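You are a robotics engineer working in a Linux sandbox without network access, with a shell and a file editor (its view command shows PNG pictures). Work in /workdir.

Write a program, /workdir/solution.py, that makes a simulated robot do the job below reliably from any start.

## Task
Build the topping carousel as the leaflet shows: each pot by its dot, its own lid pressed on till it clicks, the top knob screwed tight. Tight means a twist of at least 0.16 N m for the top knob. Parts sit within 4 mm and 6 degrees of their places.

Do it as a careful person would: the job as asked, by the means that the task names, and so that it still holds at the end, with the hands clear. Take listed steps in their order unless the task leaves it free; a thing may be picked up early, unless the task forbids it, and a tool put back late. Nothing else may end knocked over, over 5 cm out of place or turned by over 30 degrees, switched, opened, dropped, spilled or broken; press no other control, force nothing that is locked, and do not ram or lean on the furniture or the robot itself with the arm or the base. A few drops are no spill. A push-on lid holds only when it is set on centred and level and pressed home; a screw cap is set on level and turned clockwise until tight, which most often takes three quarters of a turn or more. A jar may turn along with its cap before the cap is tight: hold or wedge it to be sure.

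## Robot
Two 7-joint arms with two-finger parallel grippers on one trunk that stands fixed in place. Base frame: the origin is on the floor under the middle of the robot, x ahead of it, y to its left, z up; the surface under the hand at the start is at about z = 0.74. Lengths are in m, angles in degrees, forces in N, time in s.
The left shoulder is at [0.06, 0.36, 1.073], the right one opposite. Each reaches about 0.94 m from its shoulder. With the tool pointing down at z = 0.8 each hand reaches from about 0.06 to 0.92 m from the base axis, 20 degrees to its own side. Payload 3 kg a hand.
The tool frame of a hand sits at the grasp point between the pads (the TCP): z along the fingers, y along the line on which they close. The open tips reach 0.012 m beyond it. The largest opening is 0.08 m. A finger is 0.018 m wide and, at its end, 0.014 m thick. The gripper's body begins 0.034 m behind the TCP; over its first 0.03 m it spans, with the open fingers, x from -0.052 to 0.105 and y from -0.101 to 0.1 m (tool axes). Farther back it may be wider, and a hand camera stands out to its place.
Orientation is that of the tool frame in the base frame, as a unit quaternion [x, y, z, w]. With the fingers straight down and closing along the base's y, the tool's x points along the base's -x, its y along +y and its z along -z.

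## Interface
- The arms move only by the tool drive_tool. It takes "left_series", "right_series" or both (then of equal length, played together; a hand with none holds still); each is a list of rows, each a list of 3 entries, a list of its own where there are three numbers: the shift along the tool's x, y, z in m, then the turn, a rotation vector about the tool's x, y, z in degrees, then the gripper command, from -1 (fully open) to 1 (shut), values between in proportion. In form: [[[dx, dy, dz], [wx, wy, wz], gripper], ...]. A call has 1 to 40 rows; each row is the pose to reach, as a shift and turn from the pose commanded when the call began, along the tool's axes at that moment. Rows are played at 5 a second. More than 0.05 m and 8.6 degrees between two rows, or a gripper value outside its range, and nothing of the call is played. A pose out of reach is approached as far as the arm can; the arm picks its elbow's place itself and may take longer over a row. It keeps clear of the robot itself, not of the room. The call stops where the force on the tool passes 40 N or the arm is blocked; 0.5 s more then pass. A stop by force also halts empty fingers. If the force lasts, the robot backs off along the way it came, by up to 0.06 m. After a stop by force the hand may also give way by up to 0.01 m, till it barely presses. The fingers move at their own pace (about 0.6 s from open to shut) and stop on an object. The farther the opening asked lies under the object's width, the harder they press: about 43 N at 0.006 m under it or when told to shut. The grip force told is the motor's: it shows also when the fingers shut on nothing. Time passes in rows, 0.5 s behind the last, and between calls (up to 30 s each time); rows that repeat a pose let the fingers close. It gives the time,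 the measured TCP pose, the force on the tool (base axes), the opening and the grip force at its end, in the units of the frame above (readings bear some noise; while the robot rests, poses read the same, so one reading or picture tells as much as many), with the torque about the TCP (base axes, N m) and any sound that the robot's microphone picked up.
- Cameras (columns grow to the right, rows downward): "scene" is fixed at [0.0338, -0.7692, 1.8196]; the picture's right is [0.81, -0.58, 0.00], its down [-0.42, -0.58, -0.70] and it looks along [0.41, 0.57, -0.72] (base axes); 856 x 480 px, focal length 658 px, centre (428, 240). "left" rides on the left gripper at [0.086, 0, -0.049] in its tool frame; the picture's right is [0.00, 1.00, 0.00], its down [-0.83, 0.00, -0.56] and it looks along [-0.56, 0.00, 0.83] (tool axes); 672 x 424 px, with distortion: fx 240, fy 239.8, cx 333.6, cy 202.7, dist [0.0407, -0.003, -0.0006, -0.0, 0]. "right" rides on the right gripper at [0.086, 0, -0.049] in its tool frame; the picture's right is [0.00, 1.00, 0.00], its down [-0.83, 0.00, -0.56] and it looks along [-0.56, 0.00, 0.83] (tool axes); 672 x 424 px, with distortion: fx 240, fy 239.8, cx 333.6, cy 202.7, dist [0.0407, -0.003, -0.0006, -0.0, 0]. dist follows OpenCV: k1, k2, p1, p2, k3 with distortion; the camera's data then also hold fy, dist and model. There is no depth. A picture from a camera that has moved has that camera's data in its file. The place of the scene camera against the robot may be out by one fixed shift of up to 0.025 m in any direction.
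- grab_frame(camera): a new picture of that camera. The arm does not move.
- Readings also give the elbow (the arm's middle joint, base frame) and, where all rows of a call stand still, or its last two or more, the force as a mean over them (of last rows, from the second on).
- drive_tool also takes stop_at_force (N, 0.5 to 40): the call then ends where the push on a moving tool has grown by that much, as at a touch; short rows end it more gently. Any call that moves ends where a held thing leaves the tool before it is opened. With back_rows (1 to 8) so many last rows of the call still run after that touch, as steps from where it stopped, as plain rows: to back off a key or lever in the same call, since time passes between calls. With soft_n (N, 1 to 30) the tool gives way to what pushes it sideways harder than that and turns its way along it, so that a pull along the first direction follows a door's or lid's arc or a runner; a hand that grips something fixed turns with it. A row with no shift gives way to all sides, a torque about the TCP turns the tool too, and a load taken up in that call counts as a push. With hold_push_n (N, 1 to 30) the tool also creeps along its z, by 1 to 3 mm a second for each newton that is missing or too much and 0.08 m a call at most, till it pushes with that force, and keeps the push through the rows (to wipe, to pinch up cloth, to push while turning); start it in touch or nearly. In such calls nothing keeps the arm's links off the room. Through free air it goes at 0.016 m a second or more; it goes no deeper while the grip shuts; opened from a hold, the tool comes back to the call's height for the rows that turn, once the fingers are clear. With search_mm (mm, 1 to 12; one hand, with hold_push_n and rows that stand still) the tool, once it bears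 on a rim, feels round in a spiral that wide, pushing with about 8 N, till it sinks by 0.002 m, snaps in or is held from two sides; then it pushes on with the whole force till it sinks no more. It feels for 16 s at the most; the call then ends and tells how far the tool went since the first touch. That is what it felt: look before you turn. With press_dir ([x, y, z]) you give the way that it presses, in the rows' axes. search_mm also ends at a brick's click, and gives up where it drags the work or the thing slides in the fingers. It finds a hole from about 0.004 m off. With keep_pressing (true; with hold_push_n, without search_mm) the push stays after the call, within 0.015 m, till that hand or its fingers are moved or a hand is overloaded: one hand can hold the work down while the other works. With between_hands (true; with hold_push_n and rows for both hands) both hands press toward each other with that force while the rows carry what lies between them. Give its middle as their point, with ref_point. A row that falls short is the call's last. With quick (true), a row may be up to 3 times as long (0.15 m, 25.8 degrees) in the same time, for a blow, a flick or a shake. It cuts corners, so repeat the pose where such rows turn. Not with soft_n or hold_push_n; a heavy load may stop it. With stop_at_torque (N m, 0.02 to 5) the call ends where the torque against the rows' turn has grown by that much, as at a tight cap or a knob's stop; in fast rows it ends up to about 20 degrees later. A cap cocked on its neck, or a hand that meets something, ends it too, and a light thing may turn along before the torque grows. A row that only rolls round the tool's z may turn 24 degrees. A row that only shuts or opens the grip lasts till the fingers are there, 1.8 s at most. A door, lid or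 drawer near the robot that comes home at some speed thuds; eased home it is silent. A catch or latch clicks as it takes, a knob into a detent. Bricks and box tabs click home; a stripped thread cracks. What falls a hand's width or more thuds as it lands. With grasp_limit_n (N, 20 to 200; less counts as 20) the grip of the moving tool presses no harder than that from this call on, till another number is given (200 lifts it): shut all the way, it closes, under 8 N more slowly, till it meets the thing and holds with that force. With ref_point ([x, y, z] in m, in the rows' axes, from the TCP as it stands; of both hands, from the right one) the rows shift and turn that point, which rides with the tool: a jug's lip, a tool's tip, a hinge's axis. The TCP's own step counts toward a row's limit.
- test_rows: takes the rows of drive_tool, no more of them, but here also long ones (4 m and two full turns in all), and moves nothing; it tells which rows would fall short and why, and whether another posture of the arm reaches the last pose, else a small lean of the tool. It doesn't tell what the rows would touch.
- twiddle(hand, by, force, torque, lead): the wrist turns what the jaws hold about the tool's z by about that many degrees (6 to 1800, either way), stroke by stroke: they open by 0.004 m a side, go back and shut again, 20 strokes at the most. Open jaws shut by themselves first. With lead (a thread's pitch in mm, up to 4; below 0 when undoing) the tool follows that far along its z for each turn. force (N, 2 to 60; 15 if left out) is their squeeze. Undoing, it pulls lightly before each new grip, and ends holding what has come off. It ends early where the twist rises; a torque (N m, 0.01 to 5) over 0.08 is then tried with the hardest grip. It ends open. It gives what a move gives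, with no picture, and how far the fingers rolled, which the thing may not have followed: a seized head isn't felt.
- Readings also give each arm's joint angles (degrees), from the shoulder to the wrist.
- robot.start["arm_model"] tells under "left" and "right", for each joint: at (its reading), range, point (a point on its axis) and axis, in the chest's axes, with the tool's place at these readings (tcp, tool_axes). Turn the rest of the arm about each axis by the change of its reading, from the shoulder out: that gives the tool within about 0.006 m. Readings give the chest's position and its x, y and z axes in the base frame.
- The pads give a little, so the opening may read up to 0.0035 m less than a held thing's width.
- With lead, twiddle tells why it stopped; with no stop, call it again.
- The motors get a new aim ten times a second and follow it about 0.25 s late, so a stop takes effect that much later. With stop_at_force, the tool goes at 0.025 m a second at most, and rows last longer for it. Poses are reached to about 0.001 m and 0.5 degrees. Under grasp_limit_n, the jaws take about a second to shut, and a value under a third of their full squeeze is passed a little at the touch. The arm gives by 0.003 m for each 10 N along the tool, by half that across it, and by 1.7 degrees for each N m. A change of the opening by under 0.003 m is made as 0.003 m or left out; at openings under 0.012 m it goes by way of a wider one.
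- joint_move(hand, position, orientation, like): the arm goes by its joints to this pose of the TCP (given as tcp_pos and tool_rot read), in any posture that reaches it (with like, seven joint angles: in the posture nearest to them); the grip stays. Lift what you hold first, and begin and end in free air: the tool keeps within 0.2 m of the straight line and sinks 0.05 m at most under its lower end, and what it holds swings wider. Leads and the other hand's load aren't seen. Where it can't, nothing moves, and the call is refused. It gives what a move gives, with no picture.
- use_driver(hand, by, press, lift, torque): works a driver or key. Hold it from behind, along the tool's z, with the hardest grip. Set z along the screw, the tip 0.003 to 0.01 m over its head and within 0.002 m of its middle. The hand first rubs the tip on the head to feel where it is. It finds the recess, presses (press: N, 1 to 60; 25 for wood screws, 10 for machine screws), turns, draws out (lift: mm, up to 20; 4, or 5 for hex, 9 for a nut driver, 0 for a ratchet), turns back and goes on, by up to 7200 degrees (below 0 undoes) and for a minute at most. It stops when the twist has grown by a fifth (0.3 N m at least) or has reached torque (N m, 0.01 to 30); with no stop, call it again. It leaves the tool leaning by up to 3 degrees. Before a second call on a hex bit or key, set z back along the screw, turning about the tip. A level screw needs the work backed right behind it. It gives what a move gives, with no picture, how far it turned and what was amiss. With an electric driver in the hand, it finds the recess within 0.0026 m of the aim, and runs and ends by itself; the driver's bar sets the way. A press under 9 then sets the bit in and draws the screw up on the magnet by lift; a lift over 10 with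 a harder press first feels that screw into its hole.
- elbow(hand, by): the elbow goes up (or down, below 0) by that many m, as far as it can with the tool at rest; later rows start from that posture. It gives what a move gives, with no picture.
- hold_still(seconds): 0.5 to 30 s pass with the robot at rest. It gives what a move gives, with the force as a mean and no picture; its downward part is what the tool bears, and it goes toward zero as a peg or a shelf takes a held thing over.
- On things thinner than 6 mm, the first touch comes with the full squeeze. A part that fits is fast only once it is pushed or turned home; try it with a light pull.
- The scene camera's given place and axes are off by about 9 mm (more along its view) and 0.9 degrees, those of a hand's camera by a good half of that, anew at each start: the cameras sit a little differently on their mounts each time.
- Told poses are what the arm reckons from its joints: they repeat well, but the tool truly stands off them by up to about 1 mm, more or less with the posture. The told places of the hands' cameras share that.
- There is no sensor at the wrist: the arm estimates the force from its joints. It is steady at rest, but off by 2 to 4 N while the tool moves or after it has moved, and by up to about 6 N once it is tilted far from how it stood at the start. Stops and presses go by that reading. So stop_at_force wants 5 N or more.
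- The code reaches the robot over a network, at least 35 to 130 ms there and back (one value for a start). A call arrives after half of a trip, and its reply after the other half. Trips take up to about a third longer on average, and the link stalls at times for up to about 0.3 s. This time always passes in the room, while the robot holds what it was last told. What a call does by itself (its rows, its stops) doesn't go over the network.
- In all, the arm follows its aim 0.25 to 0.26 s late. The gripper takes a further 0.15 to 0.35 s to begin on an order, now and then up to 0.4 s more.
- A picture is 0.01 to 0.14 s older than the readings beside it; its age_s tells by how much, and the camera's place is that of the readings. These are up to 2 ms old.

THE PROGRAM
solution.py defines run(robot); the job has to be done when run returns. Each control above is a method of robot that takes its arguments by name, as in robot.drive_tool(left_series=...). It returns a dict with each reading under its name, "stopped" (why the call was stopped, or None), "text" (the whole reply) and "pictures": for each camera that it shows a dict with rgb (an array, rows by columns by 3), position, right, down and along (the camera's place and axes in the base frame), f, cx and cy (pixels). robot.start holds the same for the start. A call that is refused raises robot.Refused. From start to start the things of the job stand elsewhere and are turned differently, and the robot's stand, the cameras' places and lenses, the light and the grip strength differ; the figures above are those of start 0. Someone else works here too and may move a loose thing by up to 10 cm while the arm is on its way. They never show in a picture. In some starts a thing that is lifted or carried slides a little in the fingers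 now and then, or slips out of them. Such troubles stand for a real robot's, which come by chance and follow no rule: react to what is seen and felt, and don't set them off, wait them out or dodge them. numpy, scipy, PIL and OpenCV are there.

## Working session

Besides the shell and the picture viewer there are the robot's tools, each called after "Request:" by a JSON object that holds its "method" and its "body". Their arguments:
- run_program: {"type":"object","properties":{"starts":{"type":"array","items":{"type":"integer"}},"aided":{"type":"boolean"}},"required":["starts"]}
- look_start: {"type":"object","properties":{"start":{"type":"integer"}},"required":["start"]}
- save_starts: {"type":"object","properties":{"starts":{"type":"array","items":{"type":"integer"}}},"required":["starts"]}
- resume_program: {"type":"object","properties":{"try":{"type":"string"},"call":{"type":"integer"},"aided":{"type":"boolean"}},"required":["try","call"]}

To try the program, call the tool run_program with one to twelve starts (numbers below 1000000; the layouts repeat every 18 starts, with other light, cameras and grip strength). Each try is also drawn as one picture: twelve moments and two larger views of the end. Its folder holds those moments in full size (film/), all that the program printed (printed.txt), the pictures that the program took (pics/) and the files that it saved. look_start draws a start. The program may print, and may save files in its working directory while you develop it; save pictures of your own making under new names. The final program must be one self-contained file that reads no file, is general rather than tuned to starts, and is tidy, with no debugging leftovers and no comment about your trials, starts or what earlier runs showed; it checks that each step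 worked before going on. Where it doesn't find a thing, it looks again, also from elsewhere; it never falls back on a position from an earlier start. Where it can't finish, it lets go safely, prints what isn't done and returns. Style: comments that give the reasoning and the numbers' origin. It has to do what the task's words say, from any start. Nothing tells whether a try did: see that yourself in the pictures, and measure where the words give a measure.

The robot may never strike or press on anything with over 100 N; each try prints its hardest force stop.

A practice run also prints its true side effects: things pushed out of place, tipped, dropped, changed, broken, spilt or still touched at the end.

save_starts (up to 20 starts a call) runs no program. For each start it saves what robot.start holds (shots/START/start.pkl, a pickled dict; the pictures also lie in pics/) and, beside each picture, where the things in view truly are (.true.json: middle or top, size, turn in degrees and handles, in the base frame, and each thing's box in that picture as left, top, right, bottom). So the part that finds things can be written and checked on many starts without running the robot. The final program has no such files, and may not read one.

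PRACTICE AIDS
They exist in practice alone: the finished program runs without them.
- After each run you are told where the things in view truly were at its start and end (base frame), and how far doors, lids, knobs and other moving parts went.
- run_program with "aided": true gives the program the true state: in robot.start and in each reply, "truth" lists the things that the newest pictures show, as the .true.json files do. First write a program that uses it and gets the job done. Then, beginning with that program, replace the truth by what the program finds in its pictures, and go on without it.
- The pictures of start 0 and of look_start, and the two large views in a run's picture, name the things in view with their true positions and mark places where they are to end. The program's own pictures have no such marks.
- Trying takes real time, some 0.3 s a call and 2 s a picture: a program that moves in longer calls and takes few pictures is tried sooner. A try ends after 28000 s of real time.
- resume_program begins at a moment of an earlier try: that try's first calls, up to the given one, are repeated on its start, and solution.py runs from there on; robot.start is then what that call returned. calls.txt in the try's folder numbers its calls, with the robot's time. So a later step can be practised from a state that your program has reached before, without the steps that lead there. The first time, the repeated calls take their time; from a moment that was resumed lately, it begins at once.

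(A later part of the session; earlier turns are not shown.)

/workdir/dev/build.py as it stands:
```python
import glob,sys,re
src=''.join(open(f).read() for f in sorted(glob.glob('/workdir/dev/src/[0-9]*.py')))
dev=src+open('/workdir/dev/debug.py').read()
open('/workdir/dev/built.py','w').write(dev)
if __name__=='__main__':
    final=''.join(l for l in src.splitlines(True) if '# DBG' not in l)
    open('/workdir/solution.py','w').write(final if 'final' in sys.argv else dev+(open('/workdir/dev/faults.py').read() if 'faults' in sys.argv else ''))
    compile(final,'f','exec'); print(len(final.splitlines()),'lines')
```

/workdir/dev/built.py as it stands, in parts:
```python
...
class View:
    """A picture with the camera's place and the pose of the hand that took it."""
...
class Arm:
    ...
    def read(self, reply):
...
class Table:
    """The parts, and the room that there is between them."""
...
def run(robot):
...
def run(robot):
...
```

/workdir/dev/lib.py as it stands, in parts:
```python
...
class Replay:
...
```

View /workdir/dev/m.png

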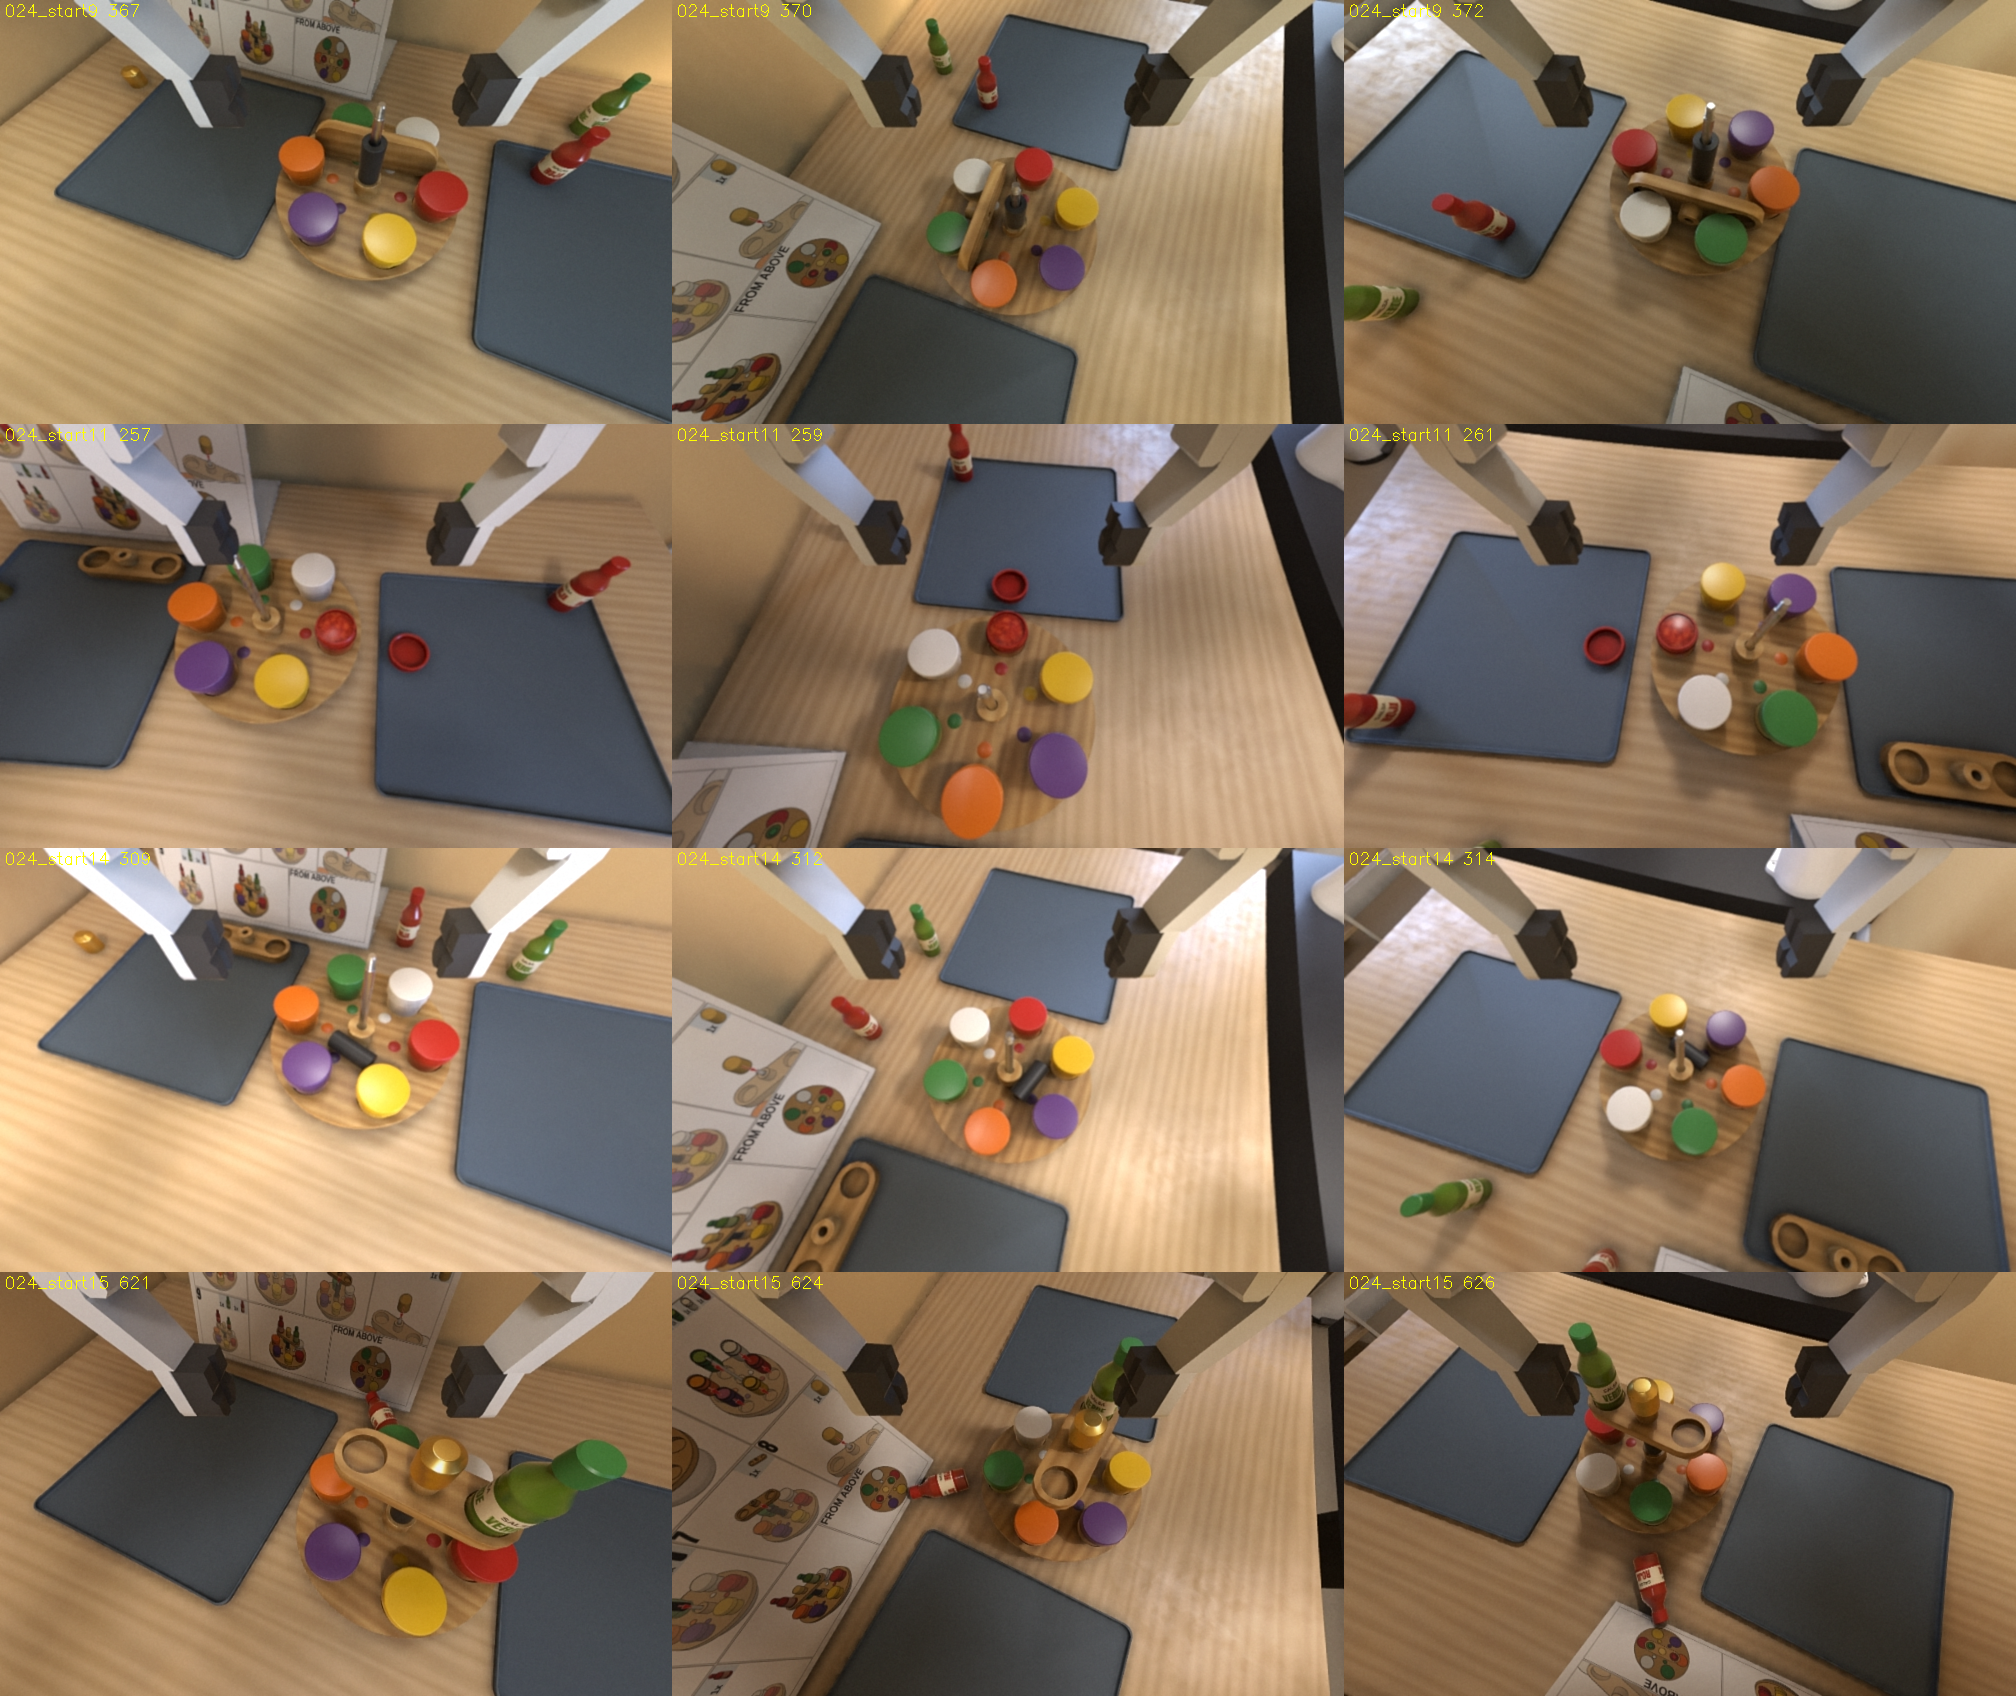

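```bash
cd /workdir/dev; mkdir -p eps; nproc; free -g | head -2; cat > dump.py <<'E'
"""Replay a run with the code as built and keep every search for a fallen thing."""
from lib import *
d='/workdir/runs/'+sys.argv[1]
if 'faults' in sys.argv: exec(open('/workdir/dev/faults.py').read(),built.__dict__)
R=Replay(d); 
oi=View.__init__
def init(s,picture,camera,width): oi(s,picture,camera,width); s.call=R.i-1
View.__init__=init
osf=Table.search_fallen
def sf(s,views,thing):
    st=dict(run=sys.argv[1],call=R.i,name=thing.name,things=[(t.pos,t.rot,t.done) for t in s.things],
        table={k:(v.heights.astype(np.float32) if isinstance(v,Relief) else v) for k,v in s.__dict__.items() if k!='things'},
        views=[(v.call,dict(v.camera.__dict__),v.width) for v in views])
    osf(s,views,thing)
    st['old']=(thing.pos,thing.rot)
    import gzip; pickle.dump(st,gzip.open(f'/workdir/dev/eps/{sys.argv[1]}_{R.i:03d}.pkl','wb'))
Table.search_fallen=sf
try: built.run(R)
except End as e: print('end',e)
print(d,R.i,len(R.calls))
E
for s in 9 10 11 12 14 15; do OMP_NUM_THREADS=1 python3 dump.py 024_start$s faults > /tmp/dump$s.log 2>&1 & done; wait; tail -qn1 /tmp/dump*.log; ls eps | wc -l
```

```text
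2
               total        used        free      shared  buff/cache   available
Mem:               3           0           3           0           0           3
Still running in the background as job /tmp/bash_jobs.1000/2919522b525e (pid 7828).
```

```bash
cd /workdir/dev; cat ideal.py; cat why.py | head -50; tail -qn1 /tmp/dump*.log; ls eps
```

```text
from lib import *
import io, contextlib as cl
def layouts():
    out={}
    for d in sorted(glob.glob('/workdir/runs/01[89]_*')+glob.glob('/workdir/runs/020_*')):
        n=int(d.split('start')[1])
        if not os.path.exists(d+'/table.pkl') or n==15 and not os.path.exists(d+'/fixed'):
            from s1 import survey
            job,_=survey(d); tb=job.table
            pickle.dump(([(t.pos, t.rot) for t in tb.things], {k: (v.heights if isinstance(v, Relief) else v) for k, v in tb.__dict__.items() if k != 'things'}), open(d+'/table.pkl', 'wb')); open(d+'/fixed','w')
        out[n]=d
    return dict(sorted(out.items()))
def load_table(d):
    poses,attrs=pickle.load(open(d+'/table.pkl','rb')); tb=Table()
    for t,(p,r) in zip(tb.things,poses): t.pos,t.rot=p,r
    for k,v in attrs.items(): setattr(tb,k,Relief(v) if isinstance(v,np.ndarray) and v.ndim==2 else v)
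    if 'fixed' in attrs:
        f=attrs['fixed']; tb.leaflet=Relief(f*(f>0.7495)); tb.rims=Relief(np.float32(f*(f<0.7495))).widened(0.002)
    return tb
class Replay:   # the name keeps the debug tail from writing files
    class Refused(Exception): pass
    def __init__(s,d):
        s.start=pickle.load(open(d+'/calls.pkl','rb'))[0]; s.state={k:v for k,v in s.start.items() if k!='pictures'}; s.job=None; s.target=None; s.log=[]; s.t=0
    def arm(s,side): return s.job.arms[side=='right']
    def put(s,side,tcp,tool):
        a=s.arm(side); s.state[side+'_tcp_pos']=tcp; s.state[side+'_tool_rot']=Rotation.from_matrix(tool).as_quat()
    def drive_tool(s,**kw):
        side='left' if 'left_series' in kw else 'right'; rows=kw[side+'_series']; a=s.arm(side); poses=s.poses
        sh=np.array([[0,0,0]]+[r[0] for r in rows]); tr=Rotation.from_rotvec([[0,0,0]]+[r[1] for r in rows],degrees=True)
        assert np.linalg.norm(np.diff(sh,axis=0),axis=1).max()<=0.05 and np.degrees((tr[:-1].inv()*tr[1:]).magnitude()).max()<=8.6 and len(rows)<=40
        tools=tool_rotation(poses[:,3],poses[:,4]); strain,ang=a.chain.solve(poses[:,:3],poses[:,3],tools)
        if np.isinf(strain).any(): s.log.append(f'reach {side} {poses[np.isinf(strain)][0].round(2)} x{np.isinf(strain).sum()}')
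        if len(poses)>3 and 'stop_at_force' not in kw and sys._getframe(4).f_code.co_name=='travel':
            _,pts=a.body(poses,a.width); rel=s.job.table.relief([a.held]+s.skip)
            hit=(pts[...,2]<rel.widened(0.004).at(pts)).any(1)
            if hit[2:].any(): s.log.append(f'near {side} {a.held and a.held.name} {poses[hit][-1].round(2)} x{hit.sum()}')
            if s.job.table.off_walls(pts).min()<0: s.log.append(f'wall {side} {s.job.table.off_walls(pts).min():.3f}')
        s.put(side,poses[-1,:3],tools[-1]); s.state[side+'_joint angles']=ang[-1]; s.t+=0.2*len(rows)+0.7
        w=(1-rows[-1][2])/2*OPEN
        s.state[side+'_width']=s.target.width if w==0 and not a.held else a.width if w==0 else w
        return dict(s.state,stopped=None,text='',time_s=s.t)
    def joint_move(s,hand,position,orientation,like):
        s.put(hand,np.array(position),Rotation.from_quat(orientation).as_matrix()); s.state[hand+'_joint angles']=like
        return dict(s.state,stopped=None,text='')
class IArm(Arm):
    def look(s): return None
    def play(s,poses,options): s.robot.poses=poses; return Arm.play(s,poses,options)
class ITable(Table):
    def confirm(s,views,thing,*a,**k): thing.doubted=False; return True
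    def confirm_base(s,v): s['foot'].doubted=False; return True
    def watch(s,*a): pass
class IJob(Job):
    def __init__(s,d,change=None):
        s.robot=R=Replay(d); Job.__init__(s,R); R.job=s; R.skip=[]; s.table=load_table(d); s.table.__class__=ITable
        for a in s.arms: a.__class__=IArm
        s.picks=[]; s.change=change
    def survey(s):
        for a in s.arms: s.park(a)
    def find(s,thing):
        thing.doubted=False
        if thing.tilt<35 and not thing.done: thing.rot=about_z(thing.yaw)
    def remeasure(s,arm,view): return arm.angles()[1]
    def advance(s,thing):
        if s.change: s.change(s,thing)
        Job.advance(s,thing)
    def pick(s,thing,grip): s.robot.target=thing; s.picks.append((thing.name,grip)); Job.pick(s,thing,grip)
    def thread(s,arm,depth): arm.lower(depth,step=0.02)
    def sink(s,arm,seat,mouth): arm.lower(seat[2],step=0.02)
    def press(s,*a): pass
    def screw_on(s,arm): arm.lower(TABLE_Z+STACK['knob'],step=0.02); arm.held=None
def trial(d,change=None,label=''):
    built._NOTES.clear(); t0=time.process_time(); job=IJob(d,change); out=io.StringIO()
    with cl.redirect_stdout(out): job.build()
    cnt=collections.Counter(n for n,g in job.picks)
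    print(label,'%.0fs'%(time.process_time()-t0),'MISSING '+next(n for n in ORDER if not job.table[n].done) if not all(job.table[n].done for n in ORDER) else 'ok','extra',{k:v-1 for k,v in cnt.items() if v>1},set(out.getvalue().splitlines()) or '',job.robot.log[:4] or '',flush=True)
    return job
if __name__=='__main__':
    L=layouts()
    for n in map(int,sys.argv[1:]): trial(L[n],label=n)
from ideal import *
def why(job,thing,pitches,tcp_of,skip,label):
    tb=job.table; yaws=np.arange(-230.,231,10)
    for arm in job.arms:
        for p in pitches:
            poses=np.c_[tcp_of(yaws,p),yaws,np.full(len(yaws),p)]
            strain,pts=arm.body(poses,thing.width+CLEARANCE); z=pts[...,2]
            hov=arm.chain.solve(poses[:,:3]+HOVER*UP,yaws,tool_rotation(yaws,p))[0]
            s=''
            wid=tb.relief(skip).widened(0.002); fx=tb.leaflet.widened(0.002); gaps=tb.judge(arm,poses,thing.width+CLEARANCE,skip)[1]
            for i in range(len(yaws)):
                f=fx.at(pts[i]); bad=z[i]<f+0.002
                s+='.' if np.isinf(strain[i]) else 'h' if np.isinf(hov[i]) else 'g' if (z[i]<tb.ground.at(pts[i])+0.0015).any() else 'w' if tb.off_walls(pts[i])<=0 else 'L' if bad.any() else 'r' if (z[i]<tb.footing(pts[i])).any() else 'o' if (z[i]<wid.at(pts[i])+0.002).any() else str(min(9,int(gaps[i]*1000)))
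            if set(s)!={'.'}: print(label,arm.side[0],'%4d'%p,s)
def explain(job,name=None):
    tb=job.table; th=tb[name or next(n for n in ORDER if not tb[n].done)]; print(th.name,th.pos,'foot',tb['foot'].pos,'near',[(o.name,round(apart(o.pos,th.pos),3)) for o in tb.known() if o is not th and apart(o.pos,th.pos)<0.12])
    why(job,th,sorted(set(PITCHES[th.kind]+TABLE_PITCHES)),lambda y,p:th.grip_point(y,p,1),[th],'take')
    guide,seat,_=tb.seat(th); goal=at_height(seat,job.release_height(th)); skip=[tb["foot"]] if th.kind in STACK else [guide] if th.kind=="lid" else []
    why(job,th,PITCHES[th.kind],lambda y,p:th.put(goal,np.eye(3)).grip_point(y,p,0),[th]+skip,'set ')
if __name__=='__main__':
    L=layouts()
    for n in map(int,sys.argv[1:]): explain(trial(L[n],label=n))
/workdir/runs/024_start10 598 598
/workdir/runs/024_start11 848 848
/workdir/runs/024_start12 535 535
/workdir/runs/024_start14 362 362
/workdir/runs/024_start9 396 396
024_start10_168.pkl
024_start10_315.pkl
024_start10_417.pkl
024_start10_449.pkl
024_start10_473.pkl
024_start10_514.pkl
024_start10_544.pkl
024_start10_562.pkl
024_start10_584.pkl
024_start11_261.pkl
024_start12_049.pkl
024_start12_062.pkl
024_start12_075.pkl
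024_start12_212.pkl
024_start12_230.pkl
024_start12_351.pkl
024_start12_383.pkl
024_start12_416.pkl
024_start12_484.pkl
024_start14_164.pkl
024_start14_281.pkl
024_start14_314.pkl
024_start15_055.pkl
024_start15_070.pkl
024_start15_088.pkl
024_start15_107.pkl
024_start15_116.pkl
024_start15_129.pkl
024_start15_213.pkl
024_start15_288.pkl
024_start15_319.pkl
024_start15_423.pkl
024_start15_474.pkl
024_start15_560.pkl
024_start15_572.pkl
024_start15_608.pkl
024_start15_626.pkl
024_start9_165.pkl
024_start9_232.pkl
024_start9_372.pkl
```

```bash
cd /workdir/dev; wc -l src/*; ls; ls eps; cat /tmp/bash_jobs.1000/2919522b525e/stdout | tail -30
```

```text
   73 src/10_head.py
  204 src/20_shapes.py
  385 src/30_vision.py
  222 src/40_arm.py
  325 src/50_table.py
  624 src/60_job.py
 1833 total
build.py
built.py
built_v1.py
data.py
debug.py
dump.py
eps
faults.py
g1.py
g2.py
g3.py
geo.py
ideal.py
k1.py
kin.py
left0.png
left1.png
lib.py
lids.py
logm.py
low.py
m.png
m0.npy
m0r.npy
m2.png
mini.py
mont.py
p.py
right0.png
right1.png
s1.py
s2.py
s3.py
scene0.png
scene1.png
src
src_v1
src_v2
sub.py
survey.py
t1.py
t10.py
t2.py
t3.py
t4.py
t5.py
t6.py
t7.py
t8.py
t9.py
table.pkl
v.sh
why.py
024_start10_168.pkl
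024_start10_315.pkl
024_start10_417.pkl
024_start10_449.pkl
024_start10_473.pkl
024_start10_514.pkl
024_start10_544.pkl
024_start10_562.pkl
024_start10_584.pkl
024_start11_261.pkl
024_start12_049.pkl
024_start12_062.pkl
024_start12_075.pkl
024_start12_212.pkl
024_start12_230.pkl
024_start12_351.pkl
024_start12_383.pkl
024_start12_416.pkl
024_start12_484.pkl
024_start14_164.pkl
024_start14_281.pkl
024_start14_314.pkl
024_start15_055.pkl
024_start15_070.pkl
024_start15_088.pkl
024_start15_107.pkl
024_start15_116.pkl
024_start15_129.pkl
024_start15_213.pkl
024_start15_288.pkl
024_start15_319.pkl
024_start15_423.pkl
024_start15_474.pkl
024_start15_560.pkl
024_start15_572.pkl
024_start15_608.pkl
024_start15_626.pkl
024_start9_165.pkl
024_start9_232.pkl
024_start9_372.pkl
2
               total        used        free      shared  buff/cache   available
Mem:               3           0           3           0           0           3
/workdir/runs/024_start10 598 598
/workdir/runs/024_start11 848 848
/workdir/runs/024_start12 535 535
/workdir/runs/024_start14 362 362
/workdir/runs/024_start15 651 651
/workdir/runs/024_start9 396 396
40
```

```bash
cd /workdir/dev; cat src/10_head* src/20_shapes*
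```

```text
"""Builds the topping carousel of the leaflet.

Order of the leaflet: bearing ring, turntable, six pots, six lids, spacer column,
bottle tier, knob, two bottles.

Everything is found with the hand cameras. Each part has a small model of its edges,
which is fitted to the pictures. The same fit, over views from several sides, tells how
each camera sits on its mount. A part is looked at again just before it is gripped,
in the fingers just before it is set down, and once more after the hand has left it.

Lengths are in m and angles in degrees. The sizes of parts and hand were measured in
hand-camera pictures and by the grip's opening, unless the robot's description gives them.
"""
import collections
import contextlib
import copy
import itertools

import cv2
import numpy as np
from scipy.linalg import block_diag
from scipy.spatial.transform import Rotation

TABLE_Z = 0.74           # given with the robot
TRAY_FLOOR = 0.004       # the trays' floors lie this far above the table
TRAY_RIM = 0.009         # and their rims this far
UP = np.array([0.0, 0.0, 1.0])


class Trouble(Exception):
    """A step went wrong in a way that a fresh look and another try may mend."""


def about_z(degrees):
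    return Rotation.from_euler("z", degrees, degrees=True).as_matrix()


def heading(degrees):
    return np.array([np.cos(np.radians(degrees)), np.sin(np.radians(degrees)), 0.0])


def bearing(vector):
    return np.degrees(np.arctan2(vector[1], vector[0]))


def wrap(degrees, period=360):
    return (degrees + period / 2) % period - period / 2


def apart(a, b):
    """Distance between two places, seen from above."""
    return float(np.hypot(a[0] - b[0], a[1] - b[1]))


def at_height(place, z):
    return np.array([place[0], place[1], z])


def ramp(x, zero, one):
    return np.clip((x - zero) / (one - zero), 0, 1)


def tool_rotation(yaw, pitch):
    """The tool's axes, with the jaws closing along a level line.

    At yaw 0 and pitch 0 the fingers point down and the camera is on the robot's side.
    A pitch above 0 lowers the camera; one below 0 lifts it over the fingertips.
    """
    yaw, pitch = np.broadcast_arrays(yaw, pitch)
    turn = Rotation.from_euler("ZY", np.stack([yaw, -pitch], -1), degrees=True)
    return turn.as_matrix() @ np.diag([-1.0, 1.0, -1.0])


# ---------------------------------------------------------------------------- the parts

# The turntable's dots, counter-clockwise from its own x axis, as the leaflet draws them.
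DOTS = ("orange", "purple", "yellow", "red", "white", "green")
ORDER = ("ring", "turntable",
         *(f"{colour} {kind}" for kind in ("pot", "lid")
           for colour in ("yellow", "purple", "orange", "green", "white", "red")),
         "spacer", "tier", "knob", "green bottle", "red bottle")
FLAT = ("turntable", "tier")                   # the two wide parts, whose yaw matters
WELL_CIRCLE, DOT_CIRCLE = 0.087, 0.047
TIER_WELL = 0.054        # from the tier's bore to either bottle well


def circle(radius, z, x=0.0, y=0.0, start=0.0, sweep=360.0):
    """Points and tangents along a level circle or arc."""
    count = max(4, int(np.clip(radius / 0.0008, 16, 90) * sweep / 360))
    angle = np.radians(start + (np.arange(count) + 0.5) * sweep / count)
    cos, sin = np.cos(angle), np.sin(angle)
    return np.c_[x + radius * cos, y + radius * sin, z + 0 * cos, -sin, cos, 0 * cos]


def hidden(points, eye, cylinders):
    """Which points are hidden from the eye by upright cylinders (x, y, r, low, high)."""
    x, y, radius, low, high = cylinders.T
    ray = eye - points
    rise = np.where(abs(ray[:, 2:]) < 1e-6, 1e-6, ray[:, 2:])
    ends = (low - points[:, 2:]) / rise, (high - 2e-4 - points[:, 2:]) / rise
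    first, last = np.maximum(np.minimum(*ends), 0), np.minimum(np.maximum(*ends), 1)
    dx, dy = x - points[:, :1], y - points[:, 1:2]
    nearest = (dx * ray[:, :1] + dy * ray[:, 1:2]) / ((ray[:, :2] ** 2).sum(1)[:, None] + 1e-12)
    nearest = np.minimum(np.maximum(nearest, first), last)
    miss = np.hypot(dx - nearest * ray[:, :1], dy - nearest * ray[:, 1:2])
    return ((first < last) & (miss < radius - 2e-4)).any(1)


class Shape:
    """A part's form, with the origin in the middle of its underside.

    profile: (radius, height) of its turned body; edges: its sharp edges;
    core: (radius, height) of level discs that show its colour;
    grip: where along its axis it is held, and the opening read then;
    fallen: the same for when it has fallen over.
    """

    def __init__(self, profile, edges, core, grip=None, fallen=None, plates=()):
        self.profile, self.edges, self.core = np.array(profile), np.vstack(edges), core
        self.grip, self.fallen = grip, fallen or grip
        self.walls = np.array([(*a, *b) for a, b in itertools.pairwise(profile)
                               if b[1] - a[1] > 0.003])
        steps = [(0, 0, r0 + (r1 - r0) * (i + (r1 < r0)) / n,
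                  z0 + (z1 - z0) * i / n, z0 + (z1 - z0) * (i + 1) / n)
                 for r0, z0, r1, z1 in self.walls
                 for n in [1 if r0 == r1 else 4] for i in range(n)]
        self.cylinders = np.array(steps + list(plates))
        self.pieces = [np.vstack([circle(radius, z, x, y)[:, :3] for z in (low, high)])
                       for x, y, radius, low, high in self.cylinders]
        self.height = self.profile[-1, 1]
        self.radius = max(np.hypot(*piece[:, :2].T).max() for piece in self.pieces)
        underside = [circle(radius, 0)[:, :3] for radius in np.arange(0.01, profile[0][0], 0.02)]
        self.skin = np.vstack(self.pieces + underside)[::2]

    def outline(self, eye):
        """Points and tangents of the edges and silhouettes that show from this eye."""
        parts = [self.edges]
        distance, azimuth = np.hypot(*eye[:2]), np.arctan2(eye[1], eye[0])
        for r0, z0, r1, z1 in self.walls:
            slope = (r1 - r0) / (z1 - z0)
            cosine = (r0 + slope * (eye[2] - z0)) / max(distance, 1e-6)
            if abs(cosine) < 0.95:
                along = np.linspace(0.15, 0.85, int(np.clip((z1 - z0) / 0.003, 3, 16)))
                radius, z = r0 + (r1 - r0) * along, z0 + (z1 - z0) * along
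                for angle in azimuth + np.arccos(cosine) * np.array([-1, 1]):
                    cos, sin = np.cos(angle), np.sin(angle)
                    parts.append(np.c_[radius * cos, radius * sin, z,
                                       np.tile([slope * cos, slope * sin, 1], (len(z), 1))])
        parts = np.vstack(parts)
        return parts[~hidden(parts[:, :3], eye, self.cylinders)]


def around(radius, size, z):
    return [circle(size, z, *(radius * heading(60 * i))[:2]) for i in range(6)]


BORE = 0.0053
TIER_SIDES = np.array([(x, y, 0.014, 1, 0, 0) for x in np.linspace(-0.05, 0.05, 16)
                       for y in (-0.027, 0.027)])
SHAPES = {
    "foot": Shape([(0.0943, 0), (0.0943, 0.024), (0.005, 0.024), (0.005, 0.166),
                   (0.004, 0.166), (0.004, 0.179)],
                  [circle(0.0943, 0.024)], [(0.085, 0.024)]),
    "ring": Shape([(0.027, 0), (0.027, 0.012)],
                  [circle(0.027, 0), circle(0.027, 0.012), circle(BORE, 0.012)],
                  [(0.023, 0.012)], grip=(0.0148, 0.0517), fallen=(0.006, 0.0525)),
    "turntable": Shape([(0.12, 0), (0.12, 0.014), (0.017, 0.014), (0.017, 0.04)],
                       [circle(0.12, 0.014), circle(0.017, 0.04), circle(BORE, 0.04),
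                        *around(WELL_CIRCLE, 0.0245, 0.014), *around(DOT_CIRCLE, 0.0083, 0.014)],
                       [(0.11, 0.014)], grip=(0.0295, 0.0338)),
    "pot": Shape([(0.0228, 0), (0.0263, 0.0323), (0.0244, 0.0323), (0.0244, 0.043)],
                 [circle(0.0228, 0), circle(0.0263, 0.0323), circle(0.0244, 0.043),
                  circle(0.0218, 0.043)],
                 [(0.019, 0.012), (0.021, 0.04)], grip=(0.034, 0.0502), fallen=(0.03, 0.0502)),
    "lid": Shape([(0.028, 0), (0.028, 0.015)],
                 [circle(0.028, 0), circle(0.0245, 0), circle(0.028, 0.015)],
                 [(0.024, 0.015)], grip=(0.016, 0.054), fallen=(0.0075, 0.055)),
    "spacer": Shape([(0.013, 0), (0.013, 0.06)],
                    [circle(0.013, 0), circle(0.013, 0.06), circle(BORE, 0.06)],
                    [(0.01, 0.01), (0.01, 0.03), (0.01, 0.055)], grip=(0.045, 0.025)),
    "tier": Shape([(0.013, 0.014), (0.013, 0.03)],
                  [circle(0.013, 0.03), circle(BORE, 0.03), TIER_SIDES,
                   circle(0.019, 0.014, TIER_WELL), circle(0.019, 0.014, -TIER_WELL),
                   circle(0.027, 0.014, 0.053, 0, -90, 180), circle(0.027, 0.014, -0.053, 0, 90, 180)],
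                  [(0.024, 0.014)], grip=(0.0285, 0.025),
                  plates=[(x, 0, 0.027, 0, 0.014) for x in np.linspace(-0.053, 0.053, 7)]),
    "knob": Shape([(0.0157, 0), (0.0157, 0.023), (0.0087, 0.0284)],
                  [circle(0.0157, 0), circle(0.0157, 0.023), circle(0.0087, 0.0284)],
                  [(0.012, 0.01), (0.012, 0.023)], grip=(0.016, 0.0313)),
    "bottle": Shape([(0.018, 0), (0.018, 0.054), (0.0088, 0.069), (0.0088, 0.076),
                     (0.0098, 0.076), (0.0098, 0.09)],
                    [circle(0.018, 0), circle(0.018, 0.018), circle(0.018, 0.042),
                     circle(0.0098, 0.09)],
                    [(0.012, 0.008), (0.012, 0.055), (0.007, 0.082)],
                    grip=(0.082, 0.0204), fallen=(0.045, 0.0355)),
}
SPINDLE_TIP = TABLE_Z + SHAPES["foot"].height
# Height above the table of each part that goes on the spindle: the parts below it, added up.
STACK = {"ring": 0.024, "turntable": 0.036, "spacer": 0.076, "tier": 0.136, "knob": 0.166}


def dip(pitch):
    """How much lower a leaning fingertip (0.018 wide, 0.012 long) reaches than an upright one."""
    lean = np.radians(abs(pitch))
    return 0.009 * np.sin(lean) - 0.012 * (1 - np.cos(lean))


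class Thing:
    """One part and what is known of its whereabouts."""

    def __init__(self, kind, colour):
        self.kind, self.colour, self.shape = kind, colour, SHAPES[kind]
        self.name = f"{colour} {kind}" if kind in ("pot", "lid", "bottle") else kind
        self.pos, self.rot = None, np.eye(3)
        self.done = self.doubted = False

    def put(self, pos, rot):
        """The same thing in another pose."""
        other = copy.copy(self)
        other.pos, other.rot = pos, rot
        return other

    @property
    def yaw(self):
        return bearing(self.rot[:, 0])

    @property
    def tilt(self):
        return np.degrees(np.arccos(np.clip(self.rot[2, 2], -1, 1)))

    @property
    def top(self):
        return self.to_base(self.shape.skin)[:, 2].max()

    @property
    def bottom(self):
        return self.to_base(self.shape.skin)[:, 2].min()

    @property
    def width(self):
        return (self.shape.grip if self.tilt < 35 else self.shape.fallen)[1]

    def grip_point(self, yaw, pitch, shallow):
        """Where the TCP goes. A shallow grip (up to 1) draws the hand back, to reach farther or
        to stay over a tray's rim, but leaves 0.005 m of the thing between the fingertips."""
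        point = self.to_base([0, 0, (self.shape.grip if self.tilt < 35 else self.shape.fallen)[0]])
        if self.tilt < 35:
            point[2] += dip(pitch)
        else:
            point[2] = max(point[2], self.bottom + 0.016 + dip(pitch))
        leeway = np.clip(self.top + dip(pitch) - point[2] + 0.007, 0, 0.008 if self.tilt < 35 else 0.004)
        return point - shallow * leeway * tool_rotation(yaw, pitch)[..., 2]

    def to_base(self, points):
        return self.pos + np.asarray(points) @ self.rot.T

    def to_own(self, points):
        return (points - self.pos) @ self.rot

    def outline(self, view, others=()):
        """Edge points and tangents that this view should show, in the base frame."""
        own = self.shape.outline(self.to_own(view.eye))
        points, tangents = self.to_base(own[:, :3]), own[:, 3:] @ self.rot.T
        keep = view.sees(points) & self.in_the_open(points, view, others)
        return points[keep], tangents[keep]

    def in_plain_view(self, view, others):
        whole = self.shape.outline(self.to_own(view.eye))
        return len(self.outline(view, others)[0]) > 0.7 * len(whole)

    def in_the_open(self, points, view, others):
        shown = np.ones(len(points), bool)
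        for other in others:
            if other.name != self.name and apart(other.pos, self.pos) < other.shape.radius + 0.15:
                shown &= ~hidden(other.to_own(points), other.to_own(view.eye), other.shape.cylinders)
        return shown
```

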